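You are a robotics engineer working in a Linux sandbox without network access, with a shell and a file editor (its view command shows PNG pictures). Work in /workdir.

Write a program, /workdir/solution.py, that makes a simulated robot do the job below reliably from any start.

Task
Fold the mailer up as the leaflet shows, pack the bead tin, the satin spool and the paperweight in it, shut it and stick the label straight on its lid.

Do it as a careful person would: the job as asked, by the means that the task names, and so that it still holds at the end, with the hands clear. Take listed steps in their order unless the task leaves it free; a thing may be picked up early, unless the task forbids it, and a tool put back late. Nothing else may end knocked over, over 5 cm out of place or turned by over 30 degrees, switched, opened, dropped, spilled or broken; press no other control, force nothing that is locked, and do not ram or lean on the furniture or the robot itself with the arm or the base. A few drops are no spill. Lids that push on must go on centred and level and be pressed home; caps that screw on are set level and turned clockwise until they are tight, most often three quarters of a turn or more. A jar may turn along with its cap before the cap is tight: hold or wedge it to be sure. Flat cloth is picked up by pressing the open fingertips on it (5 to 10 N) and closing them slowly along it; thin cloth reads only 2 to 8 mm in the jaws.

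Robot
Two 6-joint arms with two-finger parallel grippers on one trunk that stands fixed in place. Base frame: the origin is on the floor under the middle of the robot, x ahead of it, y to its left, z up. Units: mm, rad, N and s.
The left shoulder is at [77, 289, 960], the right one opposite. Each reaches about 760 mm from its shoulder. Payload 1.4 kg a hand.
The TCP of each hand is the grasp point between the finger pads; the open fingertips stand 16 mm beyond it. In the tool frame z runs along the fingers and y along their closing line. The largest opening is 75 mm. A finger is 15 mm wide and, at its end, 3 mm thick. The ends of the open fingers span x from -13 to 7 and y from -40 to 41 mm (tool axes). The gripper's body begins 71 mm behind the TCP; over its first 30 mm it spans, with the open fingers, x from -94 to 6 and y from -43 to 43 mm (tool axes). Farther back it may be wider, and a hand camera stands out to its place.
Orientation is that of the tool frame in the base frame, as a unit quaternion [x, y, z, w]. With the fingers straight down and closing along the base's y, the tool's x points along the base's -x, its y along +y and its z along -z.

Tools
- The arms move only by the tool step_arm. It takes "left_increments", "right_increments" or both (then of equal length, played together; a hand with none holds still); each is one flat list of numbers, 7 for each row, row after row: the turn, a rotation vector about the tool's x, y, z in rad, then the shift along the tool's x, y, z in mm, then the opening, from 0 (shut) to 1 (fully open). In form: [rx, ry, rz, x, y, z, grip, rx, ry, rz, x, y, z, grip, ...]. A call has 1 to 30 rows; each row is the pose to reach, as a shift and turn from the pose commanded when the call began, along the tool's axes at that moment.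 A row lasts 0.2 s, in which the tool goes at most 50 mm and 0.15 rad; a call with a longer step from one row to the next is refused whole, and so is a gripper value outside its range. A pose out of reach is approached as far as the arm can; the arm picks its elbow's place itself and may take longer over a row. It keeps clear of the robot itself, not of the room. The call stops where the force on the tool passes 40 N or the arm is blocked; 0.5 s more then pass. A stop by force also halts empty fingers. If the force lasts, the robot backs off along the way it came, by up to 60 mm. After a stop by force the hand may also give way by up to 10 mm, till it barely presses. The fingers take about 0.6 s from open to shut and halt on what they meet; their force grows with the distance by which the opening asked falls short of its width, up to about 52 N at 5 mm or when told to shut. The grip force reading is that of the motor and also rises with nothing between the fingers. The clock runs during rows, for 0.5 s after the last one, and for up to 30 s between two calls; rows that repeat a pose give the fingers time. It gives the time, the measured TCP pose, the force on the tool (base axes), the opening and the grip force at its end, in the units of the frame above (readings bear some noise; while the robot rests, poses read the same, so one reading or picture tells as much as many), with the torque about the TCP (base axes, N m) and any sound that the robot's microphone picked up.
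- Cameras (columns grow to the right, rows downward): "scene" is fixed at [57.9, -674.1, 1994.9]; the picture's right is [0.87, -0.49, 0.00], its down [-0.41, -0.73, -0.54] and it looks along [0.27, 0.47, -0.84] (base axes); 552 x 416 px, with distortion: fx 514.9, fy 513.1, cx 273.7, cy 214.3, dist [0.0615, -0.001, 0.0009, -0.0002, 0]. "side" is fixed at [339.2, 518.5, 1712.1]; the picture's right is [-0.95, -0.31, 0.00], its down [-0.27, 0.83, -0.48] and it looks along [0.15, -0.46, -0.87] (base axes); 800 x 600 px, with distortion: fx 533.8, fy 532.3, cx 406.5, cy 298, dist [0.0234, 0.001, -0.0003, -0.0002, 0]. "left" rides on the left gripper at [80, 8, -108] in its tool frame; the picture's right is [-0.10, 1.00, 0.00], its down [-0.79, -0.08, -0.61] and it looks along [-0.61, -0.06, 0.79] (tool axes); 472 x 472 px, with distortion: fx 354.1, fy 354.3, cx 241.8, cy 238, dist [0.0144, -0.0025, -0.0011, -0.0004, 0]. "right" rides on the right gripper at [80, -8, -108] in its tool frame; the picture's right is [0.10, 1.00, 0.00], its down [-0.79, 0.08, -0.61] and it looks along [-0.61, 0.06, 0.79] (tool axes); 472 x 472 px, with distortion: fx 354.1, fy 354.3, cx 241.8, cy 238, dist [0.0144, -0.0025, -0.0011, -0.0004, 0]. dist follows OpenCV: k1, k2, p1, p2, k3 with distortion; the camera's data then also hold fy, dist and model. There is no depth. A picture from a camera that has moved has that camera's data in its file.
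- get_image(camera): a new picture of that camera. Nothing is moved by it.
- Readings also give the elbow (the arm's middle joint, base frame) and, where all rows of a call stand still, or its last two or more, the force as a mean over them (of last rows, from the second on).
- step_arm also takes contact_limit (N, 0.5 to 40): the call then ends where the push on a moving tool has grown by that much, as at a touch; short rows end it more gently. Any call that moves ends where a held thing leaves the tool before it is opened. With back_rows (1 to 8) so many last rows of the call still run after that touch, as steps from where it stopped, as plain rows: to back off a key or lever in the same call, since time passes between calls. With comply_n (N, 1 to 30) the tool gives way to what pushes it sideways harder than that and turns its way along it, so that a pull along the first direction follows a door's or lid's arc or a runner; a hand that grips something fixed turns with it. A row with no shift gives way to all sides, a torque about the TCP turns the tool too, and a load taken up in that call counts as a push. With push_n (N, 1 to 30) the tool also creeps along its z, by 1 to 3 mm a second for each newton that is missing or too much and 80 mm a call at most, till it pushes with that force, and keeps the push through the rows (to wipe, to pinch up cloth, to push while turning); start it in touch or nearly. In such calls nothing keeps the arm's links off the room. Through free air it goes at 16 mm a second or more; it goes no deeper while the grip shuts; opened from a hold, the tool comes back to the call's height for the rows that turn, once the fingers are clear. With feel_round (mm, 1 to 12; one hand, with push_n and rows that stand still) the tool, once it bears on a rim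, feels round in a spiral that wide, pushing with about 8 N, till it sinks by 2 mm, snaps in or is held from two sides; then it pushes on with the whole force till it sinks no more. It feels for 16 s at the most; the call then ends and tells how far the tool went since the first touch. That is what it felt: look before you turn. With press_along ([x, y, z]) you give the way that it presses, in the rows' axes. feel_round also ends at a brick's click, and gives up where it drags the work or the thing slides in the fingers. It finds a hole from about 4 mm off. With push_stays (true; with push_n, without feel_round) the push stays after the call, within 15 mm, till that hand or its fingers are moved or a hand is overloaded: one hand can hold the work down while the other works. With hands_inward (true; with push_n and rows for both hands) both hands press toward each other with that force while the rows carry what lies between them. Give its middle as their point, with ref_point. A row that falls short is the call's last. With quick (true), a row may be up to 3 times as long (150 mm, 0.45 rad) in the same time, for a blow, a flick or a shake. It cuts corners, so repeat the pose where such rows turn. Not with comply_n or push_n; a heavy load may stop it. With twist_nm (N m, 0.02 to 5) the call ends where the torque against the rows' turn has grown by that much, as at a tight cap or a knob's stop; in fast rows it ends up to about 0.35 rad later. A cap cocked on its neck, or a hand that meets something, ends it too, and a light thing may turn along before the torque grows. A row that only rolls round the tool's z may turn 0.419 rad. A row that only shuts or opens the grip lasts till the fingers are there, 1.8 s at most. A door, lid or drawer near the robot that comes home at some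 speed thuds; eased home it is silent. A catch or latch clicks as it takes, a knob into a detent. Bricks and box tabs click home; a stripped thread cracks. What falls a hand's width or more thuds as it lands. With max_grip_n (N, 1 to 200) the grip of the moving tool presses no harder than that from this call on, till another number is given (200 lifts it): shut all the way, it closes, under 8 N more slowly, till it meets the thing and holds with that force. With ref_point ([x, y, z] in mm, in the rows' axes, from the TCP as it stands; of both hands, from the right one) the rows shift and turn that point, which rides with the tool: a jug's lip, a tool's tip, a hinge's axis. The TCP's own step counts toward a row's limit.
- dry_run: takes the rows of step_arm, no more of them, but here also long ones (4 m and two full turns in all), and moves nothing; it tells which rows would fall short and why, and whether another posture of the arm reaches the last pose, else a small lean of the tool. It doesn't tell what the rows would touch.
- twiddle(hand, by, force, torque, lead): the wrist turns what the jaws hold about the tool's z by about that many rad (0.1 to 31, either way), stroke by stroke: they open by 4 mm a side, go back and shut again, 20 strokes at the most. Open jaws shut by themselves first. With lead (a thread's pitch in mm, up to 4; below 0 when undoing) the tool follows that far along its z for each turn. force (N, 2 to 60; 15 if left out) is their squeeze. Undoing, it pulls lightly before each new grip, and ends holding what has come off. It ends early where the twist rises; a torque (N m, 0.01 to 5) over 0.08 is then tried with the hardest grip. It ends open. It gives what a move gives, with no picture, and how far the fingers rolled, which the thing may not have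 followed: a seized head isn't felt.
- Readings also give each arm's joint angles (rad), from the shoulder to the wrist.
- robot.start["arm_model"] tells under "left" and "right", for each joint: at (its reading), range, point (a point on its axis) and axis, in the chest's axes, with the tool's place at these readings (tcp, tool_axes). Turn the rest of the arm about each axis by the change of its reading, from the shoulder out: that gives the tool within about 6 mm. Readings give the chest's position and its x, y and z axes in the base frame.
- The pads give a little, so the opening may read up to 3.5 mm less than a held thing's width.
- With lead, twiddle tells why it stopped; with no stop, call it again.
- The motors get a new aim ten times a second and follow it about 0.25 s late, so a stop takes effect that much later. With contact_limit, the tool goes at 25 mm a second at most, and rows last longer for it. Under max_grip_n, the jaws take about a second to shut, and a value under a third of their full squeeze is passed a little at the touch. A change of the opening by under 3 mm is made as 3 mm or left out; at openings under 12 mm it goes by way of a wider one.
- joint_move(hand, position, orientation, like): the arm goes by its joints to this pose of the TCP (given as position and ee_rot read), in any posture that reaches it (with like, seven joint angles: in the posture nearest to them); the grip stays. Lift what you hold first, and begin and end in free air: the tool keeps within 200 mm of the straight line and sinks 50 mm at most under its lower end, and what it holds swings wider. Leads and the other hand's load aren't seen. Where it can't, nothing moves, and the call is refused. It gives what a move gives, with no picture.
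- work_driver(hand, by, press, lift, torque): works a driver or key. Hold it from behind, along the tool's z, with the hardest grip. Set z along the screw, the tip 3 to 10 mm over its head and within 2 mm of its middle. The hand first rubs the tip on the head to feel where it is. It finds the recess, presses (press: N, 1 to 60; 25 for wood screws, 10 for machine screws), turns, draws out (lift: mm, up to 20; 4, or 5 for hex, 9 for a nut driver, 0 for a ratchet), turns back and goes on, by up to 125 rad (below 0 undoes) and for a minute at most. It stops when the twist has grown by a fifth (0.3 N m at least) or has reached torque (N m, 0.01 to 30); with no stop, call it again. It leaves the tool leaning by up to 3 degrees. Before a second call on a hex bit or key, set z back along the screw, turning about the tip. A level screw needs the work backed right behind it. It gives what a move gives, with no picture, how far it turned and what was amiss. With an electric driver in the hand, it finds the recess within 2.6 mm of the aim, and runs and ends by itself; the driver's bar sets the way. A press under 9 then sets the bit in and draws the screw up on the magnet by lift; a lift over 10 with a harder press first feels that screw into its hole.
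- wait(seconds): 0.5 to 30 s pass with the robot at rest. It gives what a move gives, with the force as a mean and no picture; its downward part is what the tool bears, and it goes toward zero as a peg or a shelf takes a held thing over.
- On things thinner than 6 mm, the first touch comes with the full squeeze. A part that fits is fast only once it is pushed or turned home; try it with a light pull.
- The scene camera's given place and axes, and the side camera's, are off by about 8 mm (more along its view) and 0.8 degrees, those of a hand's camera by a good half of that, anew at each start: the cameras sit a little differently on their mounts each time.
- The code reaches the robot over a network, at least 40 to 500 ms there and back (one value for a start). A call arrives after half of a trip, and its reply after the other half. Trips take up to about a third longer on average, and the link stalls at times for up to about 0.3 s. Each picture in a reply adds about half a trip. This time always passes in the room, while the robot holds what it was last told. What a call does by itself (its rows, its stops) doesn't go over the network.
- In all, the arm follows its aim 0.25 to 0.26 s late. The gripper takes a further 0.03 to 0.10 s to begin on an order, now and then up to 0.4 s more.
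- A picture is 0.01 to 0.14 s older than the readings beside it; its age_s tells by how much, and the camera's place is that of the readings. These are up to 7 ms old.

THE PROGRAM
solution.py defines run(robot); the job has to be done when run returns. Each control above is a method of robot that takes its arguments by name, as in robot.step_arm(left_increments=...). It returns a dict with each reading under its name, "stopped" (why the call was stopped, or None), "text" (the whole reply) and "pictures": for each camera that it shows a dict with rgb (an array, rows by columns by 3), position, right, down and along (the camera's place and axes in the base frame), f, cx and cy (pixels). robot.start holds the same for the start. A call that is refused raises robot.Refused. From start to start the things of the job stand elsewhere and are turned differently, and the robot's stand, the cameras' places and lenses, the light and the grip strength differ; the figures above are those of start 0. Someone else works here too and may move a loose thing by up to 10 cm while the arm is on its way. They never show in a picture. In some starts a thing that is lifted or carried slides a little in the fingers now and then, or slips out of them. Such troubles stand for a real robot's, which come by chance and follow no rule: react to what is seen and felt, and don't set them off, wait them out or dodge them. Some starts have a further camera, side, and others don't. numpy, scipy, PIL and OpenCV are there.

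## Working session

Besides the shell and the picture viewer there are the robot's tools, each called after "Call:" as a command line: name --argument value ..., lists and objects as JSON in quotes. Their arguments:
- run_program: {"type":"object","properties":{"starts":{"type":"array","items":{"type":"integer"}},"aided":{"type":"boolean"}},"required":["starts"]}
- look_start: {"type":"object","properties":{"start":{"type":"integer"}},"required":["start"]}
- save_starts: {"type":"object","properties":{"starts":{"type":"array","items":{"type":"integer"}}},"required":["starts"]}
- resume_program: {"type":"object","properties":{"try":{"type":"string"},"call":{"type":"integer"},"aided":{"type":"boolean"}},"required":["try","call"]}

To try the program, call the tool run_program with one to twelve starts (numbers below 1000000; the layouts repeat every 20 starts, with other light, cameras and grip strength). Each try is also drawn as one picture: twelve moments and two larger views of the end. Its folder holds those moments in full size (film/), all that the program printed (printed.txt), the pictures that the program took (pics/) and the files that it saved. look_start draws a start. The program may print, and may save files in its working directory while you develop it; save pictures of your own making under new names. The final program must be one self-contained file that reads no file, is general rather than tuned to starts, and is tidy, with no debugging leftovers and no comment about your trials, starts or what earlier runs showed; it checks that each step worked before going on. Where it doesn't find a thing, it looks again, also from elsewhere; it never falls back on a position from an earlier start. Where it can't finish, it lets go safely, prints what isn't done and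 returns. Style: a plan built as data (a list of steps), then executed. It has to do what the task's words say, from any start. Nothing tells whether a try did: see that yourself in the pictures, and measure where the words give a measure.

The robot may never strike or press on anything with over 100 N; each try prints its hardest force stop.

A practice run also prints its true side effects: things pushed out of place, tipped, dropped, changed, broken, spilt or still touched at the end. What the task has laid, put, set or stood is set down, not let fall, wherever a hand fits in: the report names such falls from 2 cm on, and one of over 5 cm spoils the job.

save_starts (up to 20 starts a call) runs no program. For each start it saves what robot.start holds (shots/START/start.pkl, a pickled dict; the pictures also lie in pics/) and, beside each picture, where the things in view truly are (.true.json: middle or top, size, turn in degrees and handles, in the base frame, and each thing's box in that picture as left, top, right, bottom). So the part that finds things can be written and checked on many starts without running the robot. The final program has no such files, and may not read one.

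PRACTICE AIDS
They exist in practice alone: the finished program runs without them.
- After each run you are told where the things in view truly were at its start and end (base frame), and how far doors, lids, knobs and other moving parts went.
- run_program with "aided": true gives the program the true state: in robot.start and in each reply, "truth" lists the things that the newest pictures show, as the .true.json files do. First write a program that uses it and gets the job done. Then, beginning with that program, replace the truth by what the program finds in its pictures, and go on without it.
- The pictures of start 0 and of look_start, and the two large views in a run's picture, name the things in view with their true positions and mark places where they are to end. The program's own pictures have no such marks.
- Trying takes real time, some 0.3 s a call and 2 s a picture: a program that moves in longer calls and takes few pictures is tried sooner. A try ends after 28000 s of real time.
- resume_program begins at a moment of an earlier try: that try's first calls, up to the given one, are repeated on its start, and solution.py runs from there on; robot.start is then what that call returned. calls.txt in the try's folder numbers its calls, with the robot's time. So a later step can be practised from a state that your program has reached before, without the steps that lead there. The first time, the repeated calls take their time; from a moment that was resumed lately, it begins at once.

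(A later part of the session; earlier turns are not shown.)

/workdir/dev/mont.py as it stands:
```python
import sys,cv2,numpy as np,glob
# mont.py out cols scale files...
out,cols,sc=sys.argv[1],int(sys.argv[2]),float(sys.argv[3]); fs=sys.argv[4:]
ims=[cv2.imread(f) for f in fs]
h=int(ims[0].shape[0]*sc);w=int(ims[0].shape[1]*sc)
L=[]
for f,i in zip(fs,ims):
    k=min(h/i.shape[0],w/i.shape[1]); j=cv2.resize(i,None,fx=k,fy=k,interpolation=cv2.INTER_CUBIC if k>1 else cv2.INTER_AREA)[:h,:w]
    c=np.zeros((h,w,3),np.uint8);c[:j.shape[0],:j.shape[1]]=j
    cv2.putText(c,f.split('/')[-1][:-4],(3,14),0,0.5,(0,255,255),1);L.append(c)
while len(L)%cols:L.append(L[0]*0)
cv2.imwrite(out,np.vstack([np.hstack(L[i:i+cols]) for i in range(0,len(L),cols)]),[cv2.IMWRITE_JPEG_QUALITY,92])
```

```bash
cd /workdir && cat src/40_job.py src/50_moves.py
```

```text
# ---------------------------------------------------------------- the job

class Job(Machine):
    """What is known of the things, and the steps that are done to them."""

    def __init__(self, robot):
        super().__init__(robot)
        self.box = None             # the mailer's pose
        self.angles = dict.fromkeys(PANELS, 0.0)
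        self.things = {}            # what else stands on the table
        self.down = 0               # how hard a hand pins the mailer
        self.fixed = {}             # the fixed cameras' true places

    def rest_pose(self, arm):
        return Pose((300, arm.side * 430, 960), hand(arm.side * 10))

    def park(self, *arms):
        self.play({arm: arm.sweep(self.rest_pose(arm), OPENING) for arm in arms})

    def find_blank(self):
        names = [name for name in self.robot.start["pictures"] if name not in ("left", "right")]
        self.park(*self.arms)
        cameras = [self.picture(name) for name in names]
        score, self.box = spot_blank(cameras)
        for name, camera in zip(names, cameras):
            self.fixed[name] = place_camera(camera, self.box, [np.zeros(6)], (14, 8, 5, 3), (0.015, 8))[1].pose

    def view_poses(self, arm, count):
        """Poses from which a hand sees the blank well, as unlike each other as its reach allows."""
        rng = np.random.default_rng(0)
        poses = []
        for _ in range(600):
            R = hand(rng.uniform(-110, 110)) @ turn(Y, rng.uniform(-5, 35)) @ turn(X, rng.uniform(-25, 25))
            target = self.box((rng.uniform(-20, 90), rng.uniform(-60, 60), 0))
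            pose = Pose(target - R @ (unit(vec(-0.4, 0, 0.92)) * rng.uniform(230, 300) + vec(80, 0, -124)), R)
            if pose.p[2] > 835 and pose.p[0] > 270 and self.box.inv()(pose.p)[0] < 150:
                poses.append(pose)
        q, room = arm.posture(poses)
        q = q[room > 0.12]
        scaled = q * vec(2, 2, 1.5, 2, 2, 1)
        chosen = [int(np.argmin(np.abs(q[:, 5]) + np.abs(q[:, 4] - 1.57)))]
        while len(chosen) < min(count, len(q)):
            chosen.append(int(np.linalg.norm(scaled[:, None] - scaled[chosen], axis=2).min(axis=1).argmax()))
        return q[sorted(chosen, key=lambda i: q[i, 5])]

    def calibrate(self, arm):
        views = []
        for q in self.view_poses(arm, 9):
            self.play({arm: arm.sweep_joints(q, opening=OPENING)})
            self.settle()
            camera = self.picture(arm.name).at(arm.pose * arm.true_mount())
            seeds = [vec(a, b, 0, 0, 0, 0) for a in (0, -2, 2) for b in (0, -2, 2)]
            count, placed, edges = place_camera(camera, self.box, seeds, (30 if len(views) < 3 else 14, 14, 8, 5, 4))
            if count > 0.62:
                views.append((arm.q, arm.drift, placed, edges))
                misfit = fit_arm(arm, views, self.box)
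        ends = finger_ends([v[2] for v in views], arm.true_mount())
        misfit = fit_arm(arm, views, self.box, ends)
        LOG(arm.name, len(views), round(misfit, 2), (arm.errors - ARM_PRIOR[0]) / ARM_PRIOR[1])
        self.park(arm)

    # ------------------------------------------------------------ moving about

    def other(self, arm):
        return self.right if arm is self.left else self.left

    def room(self, arm, rows, angles=None, touching=(), other_rows=None, finger=0):
        """For each thing, the room round an arm in each of these rows. The fingers, or one, may meet the touching panels."""
        centres, radii = balls = arm_balls(arm, rows)
        free = hand_balls(arm.side)[:FINGER_BALLS, 4] * finger >= 0
        room = {name: (thing.distance(centres) - radii).min(axis=1) for name, thing in self.things.items()}
        room["table"] = (centres[..., 2] - radii - TABLE)[:, FINGER_BALLS:].min(axis=1)
        for name, pose in panel_poses(self.box, {**self.angles, **(angles or {})}).items():
            gaps = Slab(pose, PANELS[name][3], 0, CARD).distance(centres) - radii
            gaps[:, :FINGER_BALLS] += 6 + 1000 * free * (name in touching)
            room[name] = gaps.min(axis=1)
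        sent = arm_balls(arm, rows, sent=True)
        room["stand"] = (PLINTH.distance(sent[0]) - radii).min(axis=1)
        room["trunk"] = (TRUNK.distance(sent[0]) - radii)[:, :-10].min(axis=1)
        if other_rows != []:
            other = self.other(arm)
            other_rows = other_rows or [(other.aim, other.grip, other.wrench)]
            theirs, theirs_sent = arm_balls(other, other_rows), arm_balls(other, other_rows, sent=True)
            room["other arm"] = np.min([gap(balls, theirs), gap(sent, theirs) + 4, gap(balls, theirs_sent) + 4, gap(sent, theirs_sent) + 4], axis=0)
        return room

    def clearance(self, arm, rows, **options):
        """The least room round an arm along these rows, and what it is to."""
        return min((gaps.min(), name) for name, gaps in self.room(arm, rows, **options).items())

    def travel(self, arm, pose, opening=None):
        """Take a hand through free air to a pose, by the first way that leaves room."""
        def aside(p, back, up, *level):
            return p.shifted(vec(*level or (0, 0), up) - back * p.R[:, 2])

        here, rng, ways = arm.goal, np.random.default_rng(0), [[]]
        for shift in ((0, 60), (70, 0), (50, 80), (0, 150)):
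            ways += [[aside(here, *shift)], [aside(pose, *shift)], [aside(here, *shift), aside(pose, *shift)]]
        for i in range(90):
            out, back = (aside(p, *rng.uniform((0, 0, -70, -90), (70, 110, 40, 90))) for p in (here, pose))
            ways.append([[out], [back], [out, back], [out, self.rest_pose(arm), back]][i % 4])
        best = (-np.inf, None, None)
        for way in ways:
            q, joints = arm.posture(way + [pose])
            if joints[-1] < 0.03:
                raise Failed(f"the {arm.name} hand cannot reach {pose.p.round()}")
            if joints[:-1].min(initial=1) > 0.05:
                rows = arm.sweep_joints(*q, opening=opening)
                room = self.room(arm, rows)
                lack = {name: (gaps - np.minimum(16, self.ramp(arm, rows, gaps))).min() for name, gaps in room.items()}
                best = max(best, (min(lack.values()), min(lack, key=lack.get), rows), key=lambda b: b[0])
                if best[0] > -2:
                    break
        if best[0] < -2: LOG('   travel', arm.name, round(best[0]), best[1])
        self.play({arm: best[2]})

    def ramp(self, arm, rows, gaps):
        """The room that a way should leave in each row: what it has at its ends, and more with the distance from them."""
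        tips = arm.chain(np.array([row[0] for row in rows]))[0]
        return np.minimum(*[gaps[end] + 0.1 * np.linalg.norm(tips - tips[end], axis=1) for end in (0, -1)])

    def crease(self, name, along=0.0):
        """A crease's frame as it stands now, moved along the crease."""
        return panel_poses(self.box, self.angles)[PANELS[name][0]] * crease_frame(name) * Pose((0, along, 0))

    def key_rows(self, arm, keys):
        """Rows for a list of Keys, and the least room that the joints have in them."""
        q, room = arm.posture([key.pose for key in keys])
        return [(a, key.opening / OPENING, key.press.wrench(key.pose)) for a, key in zip(q, keys)], room

    def rate(self, arm, keys, touching):
        """How much room a stroke leaves, and to what."""
        rows, joints = self.key_rows(arm, keys)
        if joints.min() < 0.04:
            return -100.0, "reach"
        return min([(joints.min() * 150, "joints")] + [self.clearance(arm, [row], angles=key.angles, touching=touching, other_rows=[])
                                                       for row, key in zip(rows, keys)])

    def best_pin(self, arm, spots, down, work):
        """How well, and in what Key, fingertips can best bear on one of these spots while the other hand works."""
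        leans = [(0, 0)] + [(lean, towards) for lean in (18, 36) for towards in range(0, 360, 45)]
        hands = [(hand(yaw, *lean), 0) for yaw in range(-120, 121, 30) for lean in leans]
        hands += [(hand(yaw) @ turn(Y, lean), opening) for yaw in range(-135, 136, 15) for lean in (-30, -15, 0, 15, 30, 42) for opening in PINS]
        peak = max(work, key=lambda key: max(key.angles.values()))
        lying = [name for name, pose in panel_poses(self.box, {**self.angles, **peak.angles}).items()
                 if pose(np.c_[PANELS[name][3], np.zeros(len(PANELS[name][3]))])[:, 2].max() < TABLE + 4]
        keys = [Key(Pose((x, y, CARD + 6 * abs(R[2, 0]) + 2.7 * abs(R[2, 1])), R), opening) for x, y in spots for R, opening in hands]
        tips = np.array([key.pose(np.outer((-0.5, 0.5), Y) * key.opening) for key in keys])
        on_card = np.min([Slab(Pose(), PANELS[name][3], -99, 99).distance(tips) for name in lying], axis=0).max(axis=1) < -7
        places, forces = np.array([key.pose(key.press.at) for key in work]), np.array([key.press.force for key in work])
        twist = np.abs(np.cross(places - self.box(tips.mean(axis=1))[:, None], forces)[..., 2]).max(axis=1)
        twist /= down * np.array([20 + key.opening / 2 for key in keys])
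        for wall in (name for name in PANELS if PANELS[name][0] == "floor"):
            edge = self.crease(wall)
            lifting = (np.cross(places - edge.p, forces) @ edge.R[:, 1]).max()
            twist = np.maximum(twist, lifting / (160 + 0.7 * down * np.maximum(0, -edge.inv()(self.box(tips))[..., 0]).mean(axis=1)))
        fit = np.nonzero(on_card & (twist < 1.15))[0]
        if not len(fit):
            return -np.inf, None
        keys, twist = [Key(self.box * keys[i].pose, keys[i].opening) for i in fit], twist[fit]
        rows, joints = self.key_rows(arm, keys + [key.backed(45) for key in keys])
        fit = np.nonzero(joints.reshape(2, -1).min(axis=0) > 0.1)[0]
        if not len(fit):
            return -np.inf, None
        keys, twist, hardest = [keys[i] for i in fit], twist[fit], work[np.linalg.norm(forces[:, :2], axis=1).argmax()]
        rows = [(*rows[i][:2], self.bracing(key.pose, down, hardest).wrench(key.pose)) for i, key in zip(fit, keys)]
        work_rows = self.key_rows(self.other(arm), work)[0]
        rooms = [self.room(arm, rows, key.angles, lying, [] if i else work_rows) for i, key in enumerate(work[::4] + [peak])]
        room = np.min([gaps for room in rooms for gaps in room.values()], axis=0)
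        score = np.minimum(room, 16) + 0.05 * room - 6 * twist - [10 * (1 + key.pose.R[2, 2]) + 0.08 * max(0, arm.side * (self.box.p[1] - key.pose.p[1])) for key in keys]
        best = score.argmax()
        P = self.box.inv() * keys[best].pose; LOG('   pin', arm.name, P.p, keys[best].opening, P.R[:, 1], P.R[:, 2], 'twist', round(twist[best], 2), min((round(g[best]), n) for r in rooms for n, g in r.items()))
        return score[best], keys[best]

    def bracing(self, pose, down, key):
        """What a pinning hand presses with, so as to take most of what the other hand pushes with."""
        push = key.press.force * vec(1, 1, 0)
        share = np.clip(1 - 0.35 * down / (np.linalg.norm(push) + 1e-6), 0.4, 1)
        return Press(-down * Z - share * push, torque=-share * np.cross(key.pose(key.press.at) - pose.p, push) * Z)
```

```bash
cd /workdir && cat src/60_fold.py
```

```text
    # ------------------------------------------------------------ ways to fold

    def follow(self, arm, keys, step=4.0):
        """Play a stroke; the other hand, if it pins the mailer, braces against it."""
        rows = {arm: arm.line(*[stop for key in keys for stop in (key.opening, key.press, key.pose)], step=step)}
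        if self.down:
            holder = self.other(arm)
            rows[holder], pose = [], holder.goal
            for q, _, wrench in rows[arm]:
                brace = self.bracing(pose, self.down, Key(Pose(arm.true_chain(q)[0]), 0, Press(wrench[:3])))
                rows[holder].append((holder.aim, holder.grip, brace.wrench(pose)))
        return self.play(rows)

    def pin(self, arm, key, down):
        """Hold the mailer down with the fingertips."""
        self.travel(arm, key.backed(45).pose, key.opening)
        self.move(arm, key.backed(8).pose, step=10)
        self.move(arm, key.pose, Press(-down * Z), key.pose, key.pose, step=3)
        self.down = down

    def unpin(self, arm):
        self.move(arm, Press(), arm.goal, arm.goal.shifted(6 * Z), arm.goal.shifted(-45 * arm.goal.R[:, 2]), step=8)
        self.down = 0

    def catch_key(self, name, along, length, R, angle, out=0.0, up=0.0, squeeze=0.0, down=0.0, lift=0.0):
        """The outer fingertip of the open hand against a panel's far edge. R is given in the crease's frame."""
        crease, opening = self.crease(name, along), 24.0
        corner = vec(-6 * np.sign(R[2, 0]) * min(1, 7 * abs(R[2, 0])), opening / 2 * np.sign(R[0, 1]), 0)
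        radial = vec(cosd(angle), 0, sind(angle))
        edge = length * radial + vec(out, 0, up - CARD / 2 + 2.7 * abs(R[2, 1]))
        force = lift * np.cross(radial, Y) - squeeze * radial - down * Z
        return Key(crease * Pose(edge - R @ corner, R), opening, Press(crease.R @ force, corner), {name: angle})

    def touch_keys(self, name, spot, Rs, opening, finger, angles, moment=0.0, about=None):
        """For each of these turns of the hand, the Key with a fingertip (0: both) at a spot of a panel, where it touches
        the outer face or its rim, and presses so as to turn the crease named by about."""
        poses = panel_poses(self.box, {**self.angles, **angles})
        panel, crease = poses[name], poses[PANELS[about or name][0]] * crease_frame(about or name)
        points, directions = np.hstack([finger_edges(opening, side) for side in ((finger,) if finger else (-1, 1))])
        face = COVER if name == "lid" and self.angles["tuck"] < 20 else PANELS[name][3]
        tip, outline, each = vec(0, opening / 2 * finger, 0), Slab(Pose(), face, -99, 99), np.arange(len(Rs))
        local = vec(*spot, 0) + (points - tip) @ Rs.swapaxes(1, 2) @ panel.R
        beyond = local[..., :2] @ outline.normals.T - outline.offsets
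        heights = np.where(beyond.max(axis=2) <= 0, local[..., 2], -1000)
        first, near = heights.argmax(axis=1), heights > heights.max(axis=1, keepdims=True) - 0.3
        places, at = panel((*spot, 0)) - np.outer(heights[each, first], panel.R[:, 2]) - Rs @ tip, near @ points / near.sum(axis=1)[:, None]
        places[:, 2] = np.maximum(places[:, 2], TABLE - (Rs[:, 2] @ points.T).min(axis=1))
        rims = np.cross(Z, outline.normals[beyond[each, first].argmax(axis=1)] @ np.eye(2, 3)) @ panel.R.T
        across = unit(np.cross(rims, (Rs @ directions[first, :, None])[..., 0]))
        normals = np.where(points[first, 2:] < 0, across * np.sign(across @ panel.R[:, 2:]), panel.R[:, 2])
        levers = np.cross(places + (Rs @ at[..., None])[..., 0] - crease.p, crease.R[:, 1])
        slants = np.degrees(np.arccos(np.clip((normals * unit(levers)).sum(axis=1), -1, 1)))
        ways = unit(normals + 0.22 * unit(levers))
        forces = ways * moment / np.maximum((ways * levers).sum(axis=1), 0.4 * np.linalg.norm(levers, axis=1))[:, None]
        return [Key(Pose(p, R), opening, Press(f, a), angles, slant) for p, R, f, a, slant in zip(places, Rs, forces, at, slants)]

    def best_turns(self, arm, stages, touching, finger, other_rows, depth):
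        """From Keys for each stage of a stroke, choose one a stage: with room, square to the panel, and turning little."""
        totals, paths, last = None, None, None
        for keys in stages:
            keys = [key for key in keys if key.slant < 58 and key.press.at[2] > -depth and key.pose((0, 0, -85))[2] > TABLE + 25]
            rows, joints = self.key_rows(arm, keys) if keys else ([], np.zeros(0))
            fit = np.nonzero(joints > 0.08)[0]
            if not len(fit):
                return np.inf, None
            keys, rows = [keys[i] for i in fit], [rows[i] for i in fit]
            room = np.min([120 * joints[fit], *self.room(arm, rows, keys[0].angles, touching, other_rows, finger).values()], axis=0)
            costs = np.maximum(0, 22 - room) ** 2 / 12 + [max(0, key.slant - 15) ** 2 / 90 + (key.press.at[2] / 12) ** 2 for key in keys]
            q = np.array([row[0] for row in rows])
            if paths is None:
                totals, paths = costs, [[key] for key in keys]
            else:
                change = (((q[:, None] - last)[..., 3:] / 0.3) ** 2).sum(axis=2)
                both = totals + change + 0.1 * change ** 2
                totals, paths = costs + both.min(axis=1), [paths[i] + [key] for i, key in zip(both.argmin(axis=1), keys)]
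            last = q
        return totals.min() / len(stages), paths[totals.argmin()]

    def push_keys(self, arm, name, spot, about, peak, grip, bends, touching, other_rows):
        """A stroke that folds a crease up to the peak and lets it spring back: (cost, keys). Panels between bend under load."""
        start = self.angles[about]

        def keys_at(Rs, a, load):
            angles = {about: a, **{panel: self.angles[panel] + load * bend for panel, bend in bends.items()}}
            return self.touch_keys(name, spot(a), Rs, *grip, angles, load * strength(about), about)

        radius = crease_frame(about).inv()((*spot(start), 0))[0]
        angles = self.to_and_fro(start, peak, max(7, np.degrees(10 / radius)))
        marks = np.linspace(angles[0][0], peak, 3 + int((peak - start) / 28))
        cost, path = self.best_turns(arm, [keys_at(self.box.R @ HANDS, a, a > start) for a in marks], touching, grip[1], other_rows, 15 if "ear" in name else 32)
        if path is None:
            return cost, None
        turns = Slerp(marks, Rotation.from_matrix([key.pose.R for key in path]))
        keys = [keys_at(turns([a]).as_matrix(), a, load)[0] for a, load in angles]
        return cost + max(0, 8 - self.rate(arm, keys, touching)[0]) ** 2 / 12, keys

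    def push(self, places, about, peak, pin_spots, grips=((0, 0),), bends=lambda name: {}, also=(), dwell=0, down=14.0):
        """Fold a crease by pushing at one of these (arm, panel, spot), while the other hand pins the mailer."""
        tried = [(*self.push_keys(arm, name, spot, about, peak, grip, bends(name), [name, *also], []), arm, name, spot, grip)
                 for arm, name, spot in places for grip in grips]
        best = (np.inf,)
        for cost, keys, arm, name, spot, grip in sorted(tried, key=lambda t: t[0])[:6]:
            if cost + 2 < best[0]:
                holder = self.other(arm)
                score, pin = self.best_pin(holder, pin_spots, down, keys)
                if pin and score < 8:
                    cost, keys = self.push_keys(arm, name, spot, about, peak, grip, bends(name), [name, *also], self.key_rows(holder, [pin])[0])
                    score, pin = self.best_pin(holder, pin_spots, down, keys) if keys else (-np.inf, None)
                best = min(best, (cost + max(0, 16 - score) ** 2 / 20, arm, keys, pin, name, grip, score), key=lambda b: b[0])
        LOG('  push', about, round(peak), [round(t[0], 1) for t in tried], best[0], best[4:], best[0] < 99 and (best[1].name, self.rate(best[1], best[2], [best[4], *also]), 'slant', [round(k.slant) for k in best[2][2::3]]))
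        if best[0] > 60:
            raise Failed(f"there is no room to fold the {about}")
        self.perform(*best[1:4], down, dwell)

    def stroke(self, options, touching, spots, down=14.0):
        """Of these (arm, keys), play the one that leaves most room, while the other hand pins the mailer at one of the spots."""
        rated = sorted(((*self.rate(arm, keys, touching), i) for i, (arm, keys) in enumerate(options)), key=lambda r: -min(r[0], 16) + 0.01 * r[2])
        best = (-np.inf,)
        for room, what, i in rated[:5]:
            if min(room, 16) > best[0] + 2 and room > -20:
                arm, keys = options[i]
                score, pin = self.best_pin(self.other(arm), spots, down, keys)
                best = max(best, (min(room, score, 16), i, pin, room, what), key=lambda b: b[0])
        LOG('  stroke', touching, best[:2], best[3:], [(round(r[0]), r[1], r[2]) for r in rated[:6]])
        if best[0] < -8:
            raise Failed(f"there is no room to fold the {touching[0]}")
        self.perform(*options[best[1]], best[2], down)

    def enter(self, arm, keys):
        """Begin a stroke. If it begins by catching an edge, do that till the edge stays on the fingertip. Tells which Key is next."""
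        held = [i + 1 for i, key in enumerate(keys) if key.holds]
        for _ in range(5):
            self.travel(arm, keys[0].pose, keys[0].opening)
            if not held:
                return 1
            self.follow(arm, keys[1:held[0]]); show(self,'caught',arm)
            if np.linalg.norm(arm.pose.p - arm.goal.p) < 14:
                return held[0]
            self.move(arm, arm.goal.shifted(20 * Z), Press(), arm.goal.shifted(25 * Z), step=8)
        raise Failed("the card's edge keeps slipping off the finger")

    def perform(self, arm, keys, pin, down, dwell=0):
        """Pin the mailer, play a stroke with a pause at its peak, and take both hands away."""
        holder, top = self.other(arm), int(np.argmax([max(key.angles.values()) for key in keys])) + 1
        self.pin(holder, pin, down); show(self,'pin',holder)
        first = self.enter(arm, keys)
        for part in np.array_split(np.arange(first, top), min(PARTS, top - first)):
            self.follow(arm, [keys[i] for i in part]); show(self,str({k[-9:]:round(v) for k,v in (keys[part[-1]].angles or {}).items()}),arm)
        if dwell:
            self.read(self.robot.wait(seconds=dwell))
        self.follow(arm, keys[top:], step=7); show(self,'off')
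        self.angles.update({name: max(self.angles[name], rest_after(a)) for name, a in keys[top - 1].angles.items()})
        self.travel(arm, self.rest_pose(arm))
        self.unpin(holder)
        self.travel(holder, self.rest_pose(holder))

    def to_and_fro(self, start, peak, short=8.0):
        """Angles up from a little short of where a crease rests and back to short of where it will, with the share of its full load."""
        rest = max(start, rest_after(peak))
        up = np.linspace(start - short if start else 0, peak, 2 + int((peak - start) / 11))
        back = np.linspace(peak, rest - short, 3 + int((peak - rest) / 14))[1:]
        return [(a, np.clip((a - start) / (peak_for(start) - start), 0, 1)) for a in up] + [(a, max(0, (a - rest) / (peak - rest))) for a in back]

    def lift_keys(self, name, along, length, R, peak, squeeze):
        """Catch a flat panel's far edge with a fingertip, lift it till it takes a set, and let it down again."""
        key, lift = partial(self.catch_key, name, along, length, R), strength(name) / length
        keys = [key(0, 5, 30), key(0, 5, 5), key(0, 5), key(0, 5, 0, 0, 4), key(0, 0, 0, squeeze, 4), key(0, 0, 0, squeeze, 4)]
        keys += [key(a, 0, 0, squeeze, 0, lift * min(1, a / 14)) for a in np.linspace(0, peak, 5)[1:]]
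        keys[-1].holds = True
        return keys + [key(a, 0, 0, squeeze) for a in (0.6 * peak, 0.3 * peak)] + [key(0.3 * peak), key(0.3 * peak, 4)]

    def around(self, keys, away):
        """A stroke with its way in from above and its way out."""
        return [keys[0].shifted(away + 30 * Z), keys[0].shifted(away), *keys, keys[-1].shifted(away), keys[-1].shifted(away + 30 * Z)]

    def astride(self, name, spot, R, angles, opening=0.0, force=(0, 0, 0)):
        """The Key with the pads either side of a panel's spot. R is given in the flat blank's frame."""
        panel = panel_poses(self.box, {**self.angles, **angles})[name]
        return Key(panel * Pose(vec(*spot, CARD / 2) - R @ PAD, R), opening, Press(panel.R @ force, PAD), angles)

    def handle_keys(self, wall, ear, tilt, spins, peak):
        """Lift an ear, pinch it, raise the wall by it, and leave the ear flat again."""
        (x, y), crease = np.sign(PANELS[ear][1]), self.crease(ear)
        spot, start, keys = (x * 95, y * 112), self.angles[ear], []

        def leaning(lean, spin=0):
            return turn(Y, lean) @ hand(-90 * y) @ turn(Y, x * spin)

        def pinch(a, e, spin, load=0.0, opening=0.0):
            force = turn(X, -y * e) @ Z * load * strength(wall) / 41
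            return self.astride(ear, spot, crease_frame(ear).R @ leaning(90, spin), {wall: a, ear: e}, opening, force)

        if start < 10:
            start, keys = 8, self.lift_keys(ear, 11 * x * y, 50.4, leaning(10), 28, 10)
        for t in np.linspace(0, 1, 6):
            a, R = start - 8 + t * (tilt + 8 - start), leaning(10 + t * (80 - tilt))
            keys += self.touch_keys(ear, crease_frame(ear)((47 - 12 * t, (11 - 18 * t) * x * y, 0))[:2], (crease.R @ R)[None], 24, np.sign(R[0, 1]), {ear: a}, min(1, 2 * t) * strength(ear))
            if len(keys) == 1:
                keys = self.around(keys, 4 * crease.R[:, 0])[:3]
        low = self.angles[wall]
        near = pinch(low, tilt, spins[0], opening=14)
        keys += [near.shifted(near.pose.R[:, 1] * 5 * np.sign(near.pose.R[2, 1]))] + [pinch(low, tilt, spins[0])] * 4
        flat = 0
        for a, load in self.to_and_fro(low, peak, -4)[1:]:
            flat = max(flat, (a - low) / (peak - low))
            keys.append(pinch(a, tilt - (tilt + 12) * flat ** 1.5, spins[0] + (spins[1] - spins[0]) * flat, load))
        free = pinch(a, 0, spins[1], opening=20)
        return keys + [pinch(a, 0, spins[1]), free, free, free.shifted(-45 * free.pose.R[:, 2])]

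    def start_wall(self, wall):
        """Raise a flat wall part way by one of its ears."""
        ears = [f"{side} {wall.split()[0]} ear" for side in ("left", "right")]
        x = np.sign(PANELS[wall][1][0])
        options = [(arm, self.handle_keys(wall, ear, tilt, spins, 100)) for tilt in (48, 58) for spins in product((20, 0), (45, 60, 75, 30)) for arm, ear in zip(self.arms, ears)]
        self.stroke(options, ears + [wall], [(x * u, v) for u in (35, 22, 10, -10) for v in (-70, -45, -20, 0, 20, 45, 70)], 16)

    def raise_front(self, peak, dwell=0):
        places = [(arm, "front wall", lambda a, y=y: (-107, y)) for arm in self.arms for y in (-28, 28)]
        self.push(places, "front wall", peak, [(x, y) for x in (-15, 0, 15) for y in (-185, -160, -130, -50, 50, 130, 160, 185)], ((24, 1), (24, -1)), dwell=dwell, down=20)

    def raise_back(self, peak, dwell=0):
        """Push the tuck flap at first, and lower down the lid as it comes over, so that its own crease keeps straight."""
        places = [(arm, "lid", lambda a, x=x, y=arm.side * 55: (np.interp(a, (105, 145), (x, 130)), y)) for arm in self.arms for x in (238, 250)]
        self.push(places, "back wall", peak, [(x, y) for x in (-35, -10, 15, 35) for y in (-180, -145, -50, 0, 50, 145, 180)],
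                  bends=lambda name: {"lid": 4}, also=["tuck"], dwell=dwell)

    def fold_ear(self, ear, peak, dwell=0):
        """Push at the ear's foot, where that does not tip its wall."""
        x, y = np.sign(PANELS[ear][1])
        places = [(arm, ear, lambda a: (x * 63, y * 127)) for arm in self.arms]
        self.push(places, ear, peak, [(u, v) for u in (-15, 15) for v in (-125, -60, -20, 20, 60, 125)], dwell=dwell, down=12)

    def flap_angles(self, side, outer, rolled):
        return {side + " outer wall": outer, side + " wall top": rolled / 2, side + " inner wall": rolled / 2}

    def raise_side_keys(self, side, lean, pitch):
        """Catch a side flap's far edge, stand the flap up, and start it over."""
        s, inner, outer = 1 if side == "left" else -1, side + " inner wall", side + " outer wall"

        def leaning(back):
            return turn(Y, back) @ hand(-90 * s) @ turn(Y, pitch * min(1, (back - 10) / 20))

        keys = []
        if self.angles[outer] + self.angles[inner] < 8:
            keys = self.lift_keys(inner, 0, 61.4, leaning(10), 32, 12)
        low, bent = max(3, self.angles[outer]), max(14, 2 * self.angles[inner])
        states = [(low - 4, bent - 8, 0)] + [(a, bent, min(1, (a - low) / 20)) for a in np.linspace(low, 91, 13)] + [(91, b, 1) for b in (bent + 10, bent + 20, bent + 30)]
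        states += [(91, bent + 15, 0.6), (78, bent + 10, 0.4), (62, bent + 8, 0.2), (48, bent + 6, 0), (38, bent + 6, 0)]
        for i, (a, b, load) in enumerate(states):
            R = self.crease(outer).R @ leaning(min(lean, 14 + 7 * i, max(12, 95 - a)))
            spot = (np.interp(a, (30, 70), (0, -18)), s * (219.4 - min(14, 4 + 2.5 * i)))
            keys += self.touch_keys(inner, spot, R[None], 28, np.sign(leaning(10)[0, 1]), self.flap_angles(side, a, b), load * strength(outer), outer)
        return (keys if keys[0].angles.keys() == {inner} else self.around(keys, 4 * self.crease(outer).R[:, 0])[:-2]) + [keys[-1].backed(45)]

    def roll_side_keys(self, side, x, pitch):
        """Push a standing flap up and over with the inner finger, then pinch it home against the outer one."""
        s, inner, outer = 1 if side == "left" else -1, side + " inner wall", side + " outer wall"
        low, bent, crease = self.angles[outer], self.angles[inner] + self.angles[side + " wall top"], self.crease(outer)
        states = [(a, bent, np.clip((a - low) / 30, 0, 1)) for a in np.linspace(low - 8, 91, 9)] + [(91, b, 1) for b in np.arange(180, bent + 5, -9)[::-1]]
        keys = []
        for a, b, load in states:
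            R = crease.R @ turn(Y, np.interp(a + b, (100, 170), (22, 0))) @ hand(-90 * s) @ turn(Y, pitch)
            finger = -np.sign((crease.R.T @ R)[0, 1])
            key, = self.touch_keys(inner, (x, s * 205), R[None], 62, finger, self.flap_angles(side, a, b), load * strength(outer), outer if a < 91 else inner)
            tip = key.pose((0, 31 * finger, 0))
            if b > 90:
                key.opening = min(62, 0.5 - crease.inv()(tip)[0] + np.interp(b, (90, 108), (6, 0)))
                key.pose.p = tip - key.pose.R @ vec(0, key.opening / 2 * finger, 0)
                key.press = Press(key.press.force * Z - 2 * sind(b - 90) * crease.R[:, 0], (0, key.opening / 2 * finger, 0))
            keys.append(key)
        shut, free = (Key(keys[-1].pose, opening, angles=keys[-1].angles) for opening in (0, 26))
        return self.around(keys, 4 * crease.R[:, 0])[:-2] + [shut] * 6 + [free] * 3 + [free.backed(70)]

    def side_spots(self, side):
        return [(x, y if side == "left" else -y) for x in (-15, 0, 15) for y in (0, -20, -40, -60)]

    def raise_side(self, side):
        arm = getattr(self, side)
        self.stroke([(arm, self.raise_side_keys(side, lean, pitch)) for lean in (36, 30) for pitch in (20, 12, 28)],
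                    [f"{side} inner wall", f"{side} wall top", f"{side} outer wall"], self.side_spots(side), 16)

    def roll_side(self, side):
        arm = getattr(self, side)
        self.stroke([(arm, self.roll_side_keys(side, x, pitch)) for x in (-18, -26, -10) for pitch in (18, 12, 25)],
                    [f"{side} {name}" for name in ("inner wall", "wall top", "outer wall", "front ear", "back ear")], self.side_spots(side))

    def slide(self, target):
        """Slide the mailer over the table under two fingertips."""
        start, best = self.box, (-np.inf,)
        grips = [Pose((x, y, CARD + 6 * abs(R[2, 0])), R) for x in (15, 0, -15) for y in (-40, 0, 40) for yaw in range(-120, 121, 15)
                 for R in (hand(yaw) @ turn(Y, lean) for lean in (0, 15, -15, 30))]
        for arm in self.arms:
            scores = []
            for self.box in (target, start):
                rows, joints = self.key_rows(arm, [Key(self.box * grip, PINS[1]).backed(up) for up in (0, 45) for grip in grips])
                scores += [joints * 100, *self.room(arm, rows, touching=["floor"], other_rows=[]).values()]
            scores = np.minimum(np.reshape(scores, (-1, len(grips))).min(axis=0), 20) - [10 * grip.R[2, 2] + 0.05 * np.linalg.norm(grip.p) for grip in grips]
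            best = max(best, (scores.max(), arm, grips[scores.argmax()]), key=lambda b: b[0])
        _, arm, grip = best
        here, there = start * grip, start.towards(target, 1.2) * grip
        LOG('  slide', arm.name, best[0], grip.p, grip.R[:, 1], grip.R[:, 2])
        self.pin(arm, Key(here, PINS[1]), 7)
        self.move(arm, Press(3 * unit(there.p - here.p) - 7 * Z), here, there, there, Press(-7 * Z), there, step=5, swing=2)
        self.box = target
        self.unpin(arm)
        self.travel(arm, self.rest_pose(arm))
```

```bash
cd /workdir && cat dev/help.py dev/off.py dev/e4.py; cat build.sh chk.sh last.sh; ls dev v runs | head -150
```

```text
import pickle, os, base64, zlib, traceback
np.set_printoptions(precision=1, suppress=True, linewidth=200)
RESUME = None
PARTS = 3
def LOG(*a):
    print(*a, file=open('log.txt', 'a'))
class Proxy:
    def __init__(s, r, n=0):
        s.r, s.n, s.start, s.Refused = r, n, r.start, r.Refused; s.mark = 0; s.truth = {}; s.fresh = set(); s.note(r.start); s.npic = 0
    def note(s, r):
        if 'truth' in r:
            s.fresh = {t['name'] for t in r['truth']}
            for t in r['truth']: s.truth[t['name']] = dict(t, seen=s.n)
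    def __getattr__(s, k):
        def f(*a, **kw):
            r = getattr(s.r, k)(*a, **kw); s.n += 1; s.note(r)
            if k == 'get_image': s.lastpic = r
            if 'text' in r:
                odd = [l for l in r['text'].split('\n') if l and not l.startswith(('t:', 'left_', 'right_', 'chest', 'left joints', 'right joints', 'taken'))]
                if odd or r.get('stopped'): LOG('   call', s.n, odd, r.get('stopped'))
            return r
        return f
def _plain(o):
    if isinstance(o, Pose): return ('__pose', o.p, o.R)
    if isinstance(o, Camera): return None
    if isinstance(o, Slab): return ('__slab', _plain(vars(o)))
    if isinstance(o, dict): return {k: _plain(v) for k, v in o.items() if not isinstance(k, Arm)}
    if isinstance(o, list): return [_plain(v) for v in o]
    return o
def _rich(o):
    if isinstance(o, tuple) and len(o) == 2 and isinstance(o[0], str) and o[0] == '__slab':
        b = Slab.__new__(Slab); vars(b).update(_rich(o[1])); return b
    if isinstance(o, tuple) and len(o) == 3 and isinstance(o[0], str) and o[0] == '__pose': return Pose(o[1], o[2])
    if isinstance(o, dict): return {k: _rich(v) for k, v in o.items()}
    if isinstance(o, list): return [_rich(v) for v in o]
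    return o
def state(j):
    return dict(n=j.robot.n, job=_plain({k: v for k, v in vars(j).items() if k not in ('robot', 'reply', 'left', 'right', 'arms')}), arms=[_plain(vars(a)) for a in j.arms])
def ckpt(j, name):
    pickle.dump(state(j), open(f'ck_{name}.pkl', 'wb')); LOG('== ckpt', name, 'call', j.robot.n, 't', j.reply['t'])
def load_state(j, S):
    j.arms = []
    for d in S['arms']:
        a = Arm.__new__(Arm); a.wrench = np.zeros(6); vars(a).update(_rich(d)); j.arms.append(a)
    j.angles = dict.fromkeys(PANELS, 0.0); j.things = {}; j.down = 0
    j.left, j.right = j.arms; vars(j).update(_rich(S['job']))
def begin(robot):
    if RESUME is None:
        j = Job(Proxy(robot)); j.resumed = False; return j
    S = pickle.loads(zlib.decompress(base64.b64decode(RESUME)))
    j = Job.__new__(Job); j.robot = Proxy(robot, S['n']); load_state(j, S); j.resumed = True
    j.reply = robot.start if 't' in robot.start else {'t': 0}
    return j
SHORT = {'left': 'L', 'right': 'R', 'front': 'f', 'back': 'b', 'wall': 'w', 'ear': 'e', 'outer': 'o', 'inner': 'i', 'top': 't', 'lid': 'lid', 'wing': 'wg'}
def hinges(j):
    T = j.robot.truth
    if 'mailer' not in T: return ''
    m = T['mailer']
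    return "M%.0f,%.0f,%.0f" % tuple(m['centre']) + f" {m['yaw']+90:.0f} t{m['tilt']} " + ' '.join(''.join(SHORT.get(w, w) for w in n.split()[1:]) + f"={t['now']:.1f}" for n, t in T.items() if 'now' in t and n in j.robot.fresh and changed(n, t['now']))
_was = {}
def changed(n, v):
    if abs(v - _was.get(n, 0)) < .9: return False
    _was[n] = v; return True
def show(j, tag, *arms):
    if tag == 'off': j.robot.mark = j.robot.n
    s = ''
    for a in arms:
        B = j.box.inv(); s += f" {a.name[0]} at{B(a.pose.p)} err{B.R @ (a.pose.p - a.goal.p)} felt{B.R @ a.felt} op{a.opening}"
    LOG(f'{j.robot.n} {tag}{s} | {hinges(j)}'.replace('[ ', '[').replace('  ', ' '))
def snap(j, tag, *names):
    out = []
    for n in names or ('side',):
        c = j.picture(n); im = c.rgb
        if n in j.fixed:
            u, v = c.at(j.fixed[n]).project(j.box((30, 0, 50))); r = c.focal[0] * 260 / np.linalg.norm(j.fixed[n].p - j.box.p); k = 236 / r
            im = cv2.warpAffine(im, np.array([[k, 0, 236 - k * u], [0, k, 236 - k * v]]), (472, 472), flags=cv2.INTER_CUBIC)
        cv2.imwrite(f's{j.robot.n:03d}_{tag}_{n}.png', im[..., ::-1]); out.append(c)
    LOG(f'{j.robot.n} snap {tag} | {hinges(j)}')
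    return out
def run(robot):
    j = begin(robot)
    try:
        experiment(j)
    except Exception:
        LOG(traceback.format_exc()[-900:]); print('EXC')
def tru(j, name):
    return j.robot.truth['mailer ' + name]['now']
def sync(j):
    """box pose from the truth (the model's frame is off the true one by a fixed pose)"""
    m = j.robot.truth['mailer']; T = flat(*m['centre'][:2], m['yaw'] + 90)
    if not hasattr(j, 'off'): j.off = j.box * T.inv()
    j.box = j.off * T
    for n, t in j.robot.truth.items():
        if 'now' in t and t['seen'] >= j.robot.mark: j.angles[n[7:].replace(' flap', '').replace('lid tuck','tuck')] = t['now']
def slide_to(j, x, y, yaw):
    for _ in range(3):
        sync(j); T = j.off * flat(x, y, yaw); D = j.box.inv() * T
        if np.linalg.norm(D.p) < 12 and abs(D.yaw) < 4: break
        j.slide(T)
        if MOCK: break
    sync(j)
MOCK = False
LAYOUTS = [([473, 375, -3], [479, -275, -8]), ([316, 414, -6], [378, -198, 14]), ([380, 499, 4], [388, -188, 157]), ([433, 442, -23], [382, -226, 15]), ([407, 473, -7], [390, -173, 14]), ([422, 376, -17], [450, -258, 9]), ([467, 346, -11], [420, -302, 3]), ([371, 490, 2], [297, -200, -4]), ([314, 480, -26], [359, -187, -12]), ([464, 511, -30], [463, -103, 0]), ([373, 363, 13], [370, -294, 8]), ([374, 392, -7], [361, -253, 2]), ([413, 430, 10], [455, -244, 155]), ([498, 459, -29], [474, -177, 18]), ([408, 413, -17], [398, -209, 16]), ([474, 324, 5], [427, -343, 0]), ([389, 331, 23], [328, -302, 4]), ([381, 425, 34], [303, -222, -16]), ([432, 378, -24], [430, -289, 3]), ([338, 528, -5], [374, -119, 7])]
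def true_things(j, n):
    f, b = LAYOUTS[n % 20]; off = getattr(j, 'off', Pose())
    j.things = dict(feeder=block(off * flat(*f), 62, 62, 76), board=block(off * flat(*b), 130, 60, 28))
def pname(n): return n[7:].replace(' flap', '')
def sync(j):
    m = j.robot.truth['mailer']; T = flat(*m['centre'][:2], m['yaw'] + 90)
    if not hasattr(j, 'off'): j.off = j.box * T.inv()
    j.box = j.off * T
    seen = {pname(n): t for n, t in j.robot.truth.items() if 'now' in t and t['seen'] >= j.robot.mark}
    for n, t in seen.items(): j.angles[n] = t['now']
    def up(n): return [] if n == 'floor' else [n] + up(PANELS[n][0])
    miss = sorted({p for n in seen for p in up(n)} - set(seen))
    if miss:
        def f(v):
            P = panel_poses(T, {**j.angles, **dict(zip(miss, v))}); out = [(v - [j.angles[k] for k in miss]) * .05]
            for n, t in seen.items():
                o = np.array(PANELS[n][3]); out.append(P[n]((*(o.min(0) + o.max(0)) / 2, 1.1)) - t['centre'])
            return np.concatenate(out)
        j.angles.update(zip(miss, least_squares(f, [j.angles[k] for k in miss], loss='soft_l1').x))
    LOG('  state', ' '.join(''.join(SHORT.get(w, w) for w in n.split()) + f"={a:.0f}" + '?' * (n not in seen) for n, a in j.angles.items() if abs(a) > 3))
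# offline helpers
import glob,json,pickle,sys,os
src=''.join(open(f).read() for f in sorted(glob.glob('/workdir/src/[0-8]*.py')))+open('/workdir/dev/help.py').read()
exec(compile(src,'lib','exec'))
def LOG(*a): print(*a)
def pic(path):
    d=json.load(open(path.replace('.png','.json'))); d['rgb']=cv2.imread(path)[...,::-1]; return Camera(d)
def load_ck(run,name):
    j=Job.__new__(Job); load_state(j,pickle.load(open(glob.glob(f'/workdir/runs/{run}*/ck_{name}.pkl')[0],'rb'))); return j
def nominal_q(a,cam,q0):
    T=cam.pose*a.mount.inv()
    def f(q):
        p,R,_,_=a.chain(q); return np.r_[(p-T.p)/200,log_rot(R@T.R.T)]
    return least_squares(f,q0).x
def experiment(j):
    global PARTS; PARTS=3
    true_things(j,14)
    j.raise_back(162,12); snap(j,'b'); sync(j); ckpt(j,'back')
    if j.angles['back wall']<70: return
    j.raise_front(165,12); snap(j,'f'); sync(j); ckpt(j,'front')
#!/bin/bash
# build.sh exp.py [run checkpoint] : library + dev helpers + experiment
cd /workdir; cat src/[0-8]*.py dev/help.py "$1" > solution.py
if [ -n "$2" ]; then python3 - "$2" "$3" >> solution.py <<'P'
import sys,pickle,base64,zlib,glob
f=glob.glob(f'runs/{sys.argv[1]}*/ck_{sys.argv[2]}.pkl');assert len(f)==1,f
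b=open(f[0],'rb').read();print('\nRESUME =',repr(base64.b64encode(zlib.compress(b))))
print('resume',f[0].split('/')[1],'call',pickle.loads(b)['n'],file=sys.stderr)
P
fi
python3 -m py_compile solution.py
#!/bin/bash
# chk.sh exp run ckpt : build and mock
cd /workdir; ./build.sh "$@" && python3 dev/mock.py ${S:-14} && grep -E "${G:-stroke|slide|travel}" /tmp/mock/log.txt | sed -E 's/np.float64//g; s/\(([-0-9]+\.[0-9])[0-9]+\)/\1/g' | cut -c1-${W:-170}
#!/bin/bash
# last.sh [cols scale] : log and montage of the last run
cd /workdir; d=$(ls -d runs/* | tail -1); date +%T; echo $d; sed -E "s/np.float64//g; s/([0-9]\.[0-9])[0-9]{4,}/\1/g" $d/log.txt | grep -vE "${X:-^   pin }" | cut -c1-${W:-170} | tail -n ${N:-60}
rm -f v/m.jpg; ls $d/s*_*.png >/dev/null 2>&1 && python3 dev/mont.py v/m.jpg ${1:-4} ${2:-0.85} $(ls $d/s[0-9]*.png)
dev:
cam.py
e1.py
e2.py
e3.py
e4.py
e5.py
e6.py
e7.py
help.py
kfit.py
kin.py
layouts.pkl
lib0.py
mock.py
mont.py
off.py
prim.py
shape.py

runs:
002_start0
003_start0
004_start1
005_start1
005_start14
006_start14
007_start14
008_start14
009_start14
009_start3
010_start14
011_start14
012_start14
013_start14
014_start14
015_start14
016_start14
017_start14
018_start14
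019_start14
020_start14
021_start14
022_start14
023_start14
024_start14
025_start14
025_start2
025_start5
026_start14
027_start14
028_start14
029_start14
030_start14
031_start14
032_start14
033_start14
034_start14
035_start14
036_start14
037_start14
038_start14
039_start14
040_start14
041_start14
042_start14
043_start14
044_start14
045_start14
046_start14
047_start14
048_start14
049_start14
050_start14
051_start14
052_start14
053_start14
054_start14
055_start14

v:
cal14.pkl
cal_005_start1.pkl
cal_005_start14.pkl
lay.jpg
m.jpg
o1
o1.png
o2
o2.png
o3.png
o4.png
o5.png
o6.png
o7.png
o8.png
o9.png
ova0.jpg
ova12.jpg
ovb0.jpg
ovb12.jpg
```

```bash
cd /workdir && cat dev/mock.py; N=30 ./last.sh 2 1; ls runs/055_start14 runs/055_start14/film
```

```text
# dry check of solution.py against a kinematic stand-in: python3 dev/mock.py [start]
import sys,pickle,os,shutil
os.makedirs('/tmp/mock',exist_ok=True); os.chdir('/tmp/mock')
for f in os.listdir('.'): os.remove(f)
exec(compile(open('/workdir/solution.py').read(),'solution.py','exec'))
class Mock:
    class Refused(Exception): pass
    def __init__(s,n):
        s.start=pickle.load(open(f'/workdir/shots/{n%20}/start.pkl','rb')); s.t=0
        s.arms=[Arm(s.start,k) for k in ('left','right')]
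        if RESUME:
            j=Job.__new__(Job); load_state(j,pickle.loads(zlib.decompress(base64.b64decode(RESUME)))); s.arms=j.arms
        s.start.update(s.reply(),pictures=s.start['pictures'])
    def reply(s):
        r=dict(t=s.t,stopped=None,text='',pictures={})
        for a in s.arms:
            q=np.zeros(7); q[a.joints]=a.q; p,R,_,_=a.chain(a.q)
            r.update({a.name+'_position':p,a.name+'_ee_rot':Rotation.from_matrix(R).as_quat(),a.name+'_joint angles':q,a.name+'_opening':a.grip*75,a.name+'_contact_force':[0,0,0],a.name+'_finger_force':0})
        return r
    def step_arm(s,**k):
        for a in s.arms:
            rows=k.get(a.name+'_increments')
            if rows is None: continue
            base=a.sent; rows=np.reshape(rows,(-1,7))
            for r in rows:
                T=base*Pose(r[3:6],exp_rot(r[:3]))
                def f(q):
                    p,R,_,_=a.chain(q); return np.r_[(p-T.p)/200,log_rot(R@T.R.T)]
                q0=a.qc if hasattr(a,'qc') else a.q
                a.qc=least_squares(f,q0).x; a.drift=np.clip(a.drift+(a.qc-q0)/.004,-1,1)
            a.q=a.qc-a.drift*STICTION; a.sent=T; a.grip=rows[-1,6]
        s.t+=.2*max(len(v)/7 for n,v in k.items() if n.endswith("increments"))+.5
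        return s.reply()
    def wait(s,seconds): s.t+=seconds; return s.reply()
    def get_image(s,camera): return dict(text='',pictures={camera:s.start['pictures'][camera]})
MOCK=True
Arm.pose=property(lambda a:a.goal)
Job.calibrate=lambda s,a:None
tru=lambda j,n:20
def sync(j):
    j.off=Pose()
m=Mock(int(sys.argv[1]) if len(sys.argv)>1 else 14); run(m)
L=open('log.txt').read() if os.path.exists('log.txt') else ''
print('mock t',round(m.t), L[L.find('Traceback'):][-600:] if 'Traceback' in L or 'Error' in L or 'Failed' in L else 'ok')
02:56:43
runs/055_start14
  push back wall 162 [(8.0), (6.7), (17.0), inf] 7.7 ('lid', (0, 0), (11.2)) ('left', ((18.7), 'left lid wing'), 'slant', [40, 24, 2, 4, 2, 6])
131 pin r at[ -9.1 -179.6  1.4] err[0.9 0.4 -0.8] felt[-0.2 -0.3 -13.6] op31.5 | M407,96,742 8 t0 fw=47.3 bw=40.0 Rlidwg=1.2
134 {'back wall': 76, 'lid': 4} l at[108.6 54.9 186.1] err[-2.1 -0.1 -3.8] felt[-1.1 0.2 0.2] op0.0 | M407,96,746 8 t3 Row=2.4 lid=3.4
136 {'back wall': 119, 'lid': 4} l at[-34.6 54.7 141.4] err[-14.1 -0.3  5.3] felt[1.3 -1. -4.4] op0.0 | M407,96,745 8 t2 Rbe=-1.4 lid=14.3
138 {'back wall': 162, 'lid': 4} l at[-38.7 57.1 41.3] err[-20.8  2.1 15. ] felt[ 2.3 -1.3 -13.2] op0.0 | M407,96,741 8 t0 Lfe=7.5 fw=37.7 Row=-0.0 Rbe=-17.9 lid=32.2
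141 off | M407,96,742 8 t0 Rbe=-12.0 lid=15.6
145 snap b | M407,96,742 8 t0 Liw=1.2 Lwt=1.1 Lbe=-5.9
  state fw=36 bw=90 lid=16 Lfe=7 Lbe=-6 Rbe=-12
== ckpt back call 145 t 386.2
  push front wall 165 [(4.3), (0.7), (4.6), (0.8), (0.7), (6.8), (1.1), (12.7)] 2.5 ('front wall', (24, -1), (10.0)) ('left', ((26.1), 'floor'), 'slant', [9, 1, 1, 1, 1, 
148 pin r at[ 1.5 -184.6  0.7] err[1.5 0.4 -1.5] felt[-0.6 -0.1 -20.1] op31.7 | M407,96,742 8 t0 fw=35.5 bw=89.6
150 {'ront wall': 71} l at[-53.8 -31.3 63.6] err[8.1 -3.3 5.9] felt[2.4 0.3 1.6] op24.2 | M407,96,750 8 t2 fw=83.8 Riw=2.3 Rwt=1.9 Row=-2.1
151 {'ront wall': 118} l at[-15.6 -28.8 56.7] err[4.4 -0.8 1.7] felt[3.  0.1 -1.6] op24.2 | M407,96,742 7 t0 fw=123.4 Riw=0.5 Rwt=-0.5 Row=0.3
152 {'ront wall': 165} l at[ 1.6 -29.3 41.7] err[-5. -1.3 18.2] felt[ 9.6 -1.4 -14.8] op23.7 | M407,96,741 7 t0 fw=145.0 Rfe=-15.1
154 off | M407,96,741 7 t0 fw=91.8 Rfe=-25.9
158 snap f | M407,96,742 7 t0 Lfe=-22.5
  state fw=92 bw=89 lid=15 Lfe=-22 Lbe=-6 Rfe=-26 Rbe=-12
== ckpt front call 158 t 455.4
runs/055_start14:
calls.txt
ck_back.pkl
ck_front.pkl
film
film.png
log.txt
pics
printed.txt
s145_b_side.png
s158_f_side.png
solution.py

runs/055_start14/film:
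00_306s.png
01_322s.png
02_322s.png
03_344s.png
04_344s.png
05_367s.png
06_367s.png
07_407s.png
08_407s.png
09_440s.png
10_440s.png
11_456s.png
```

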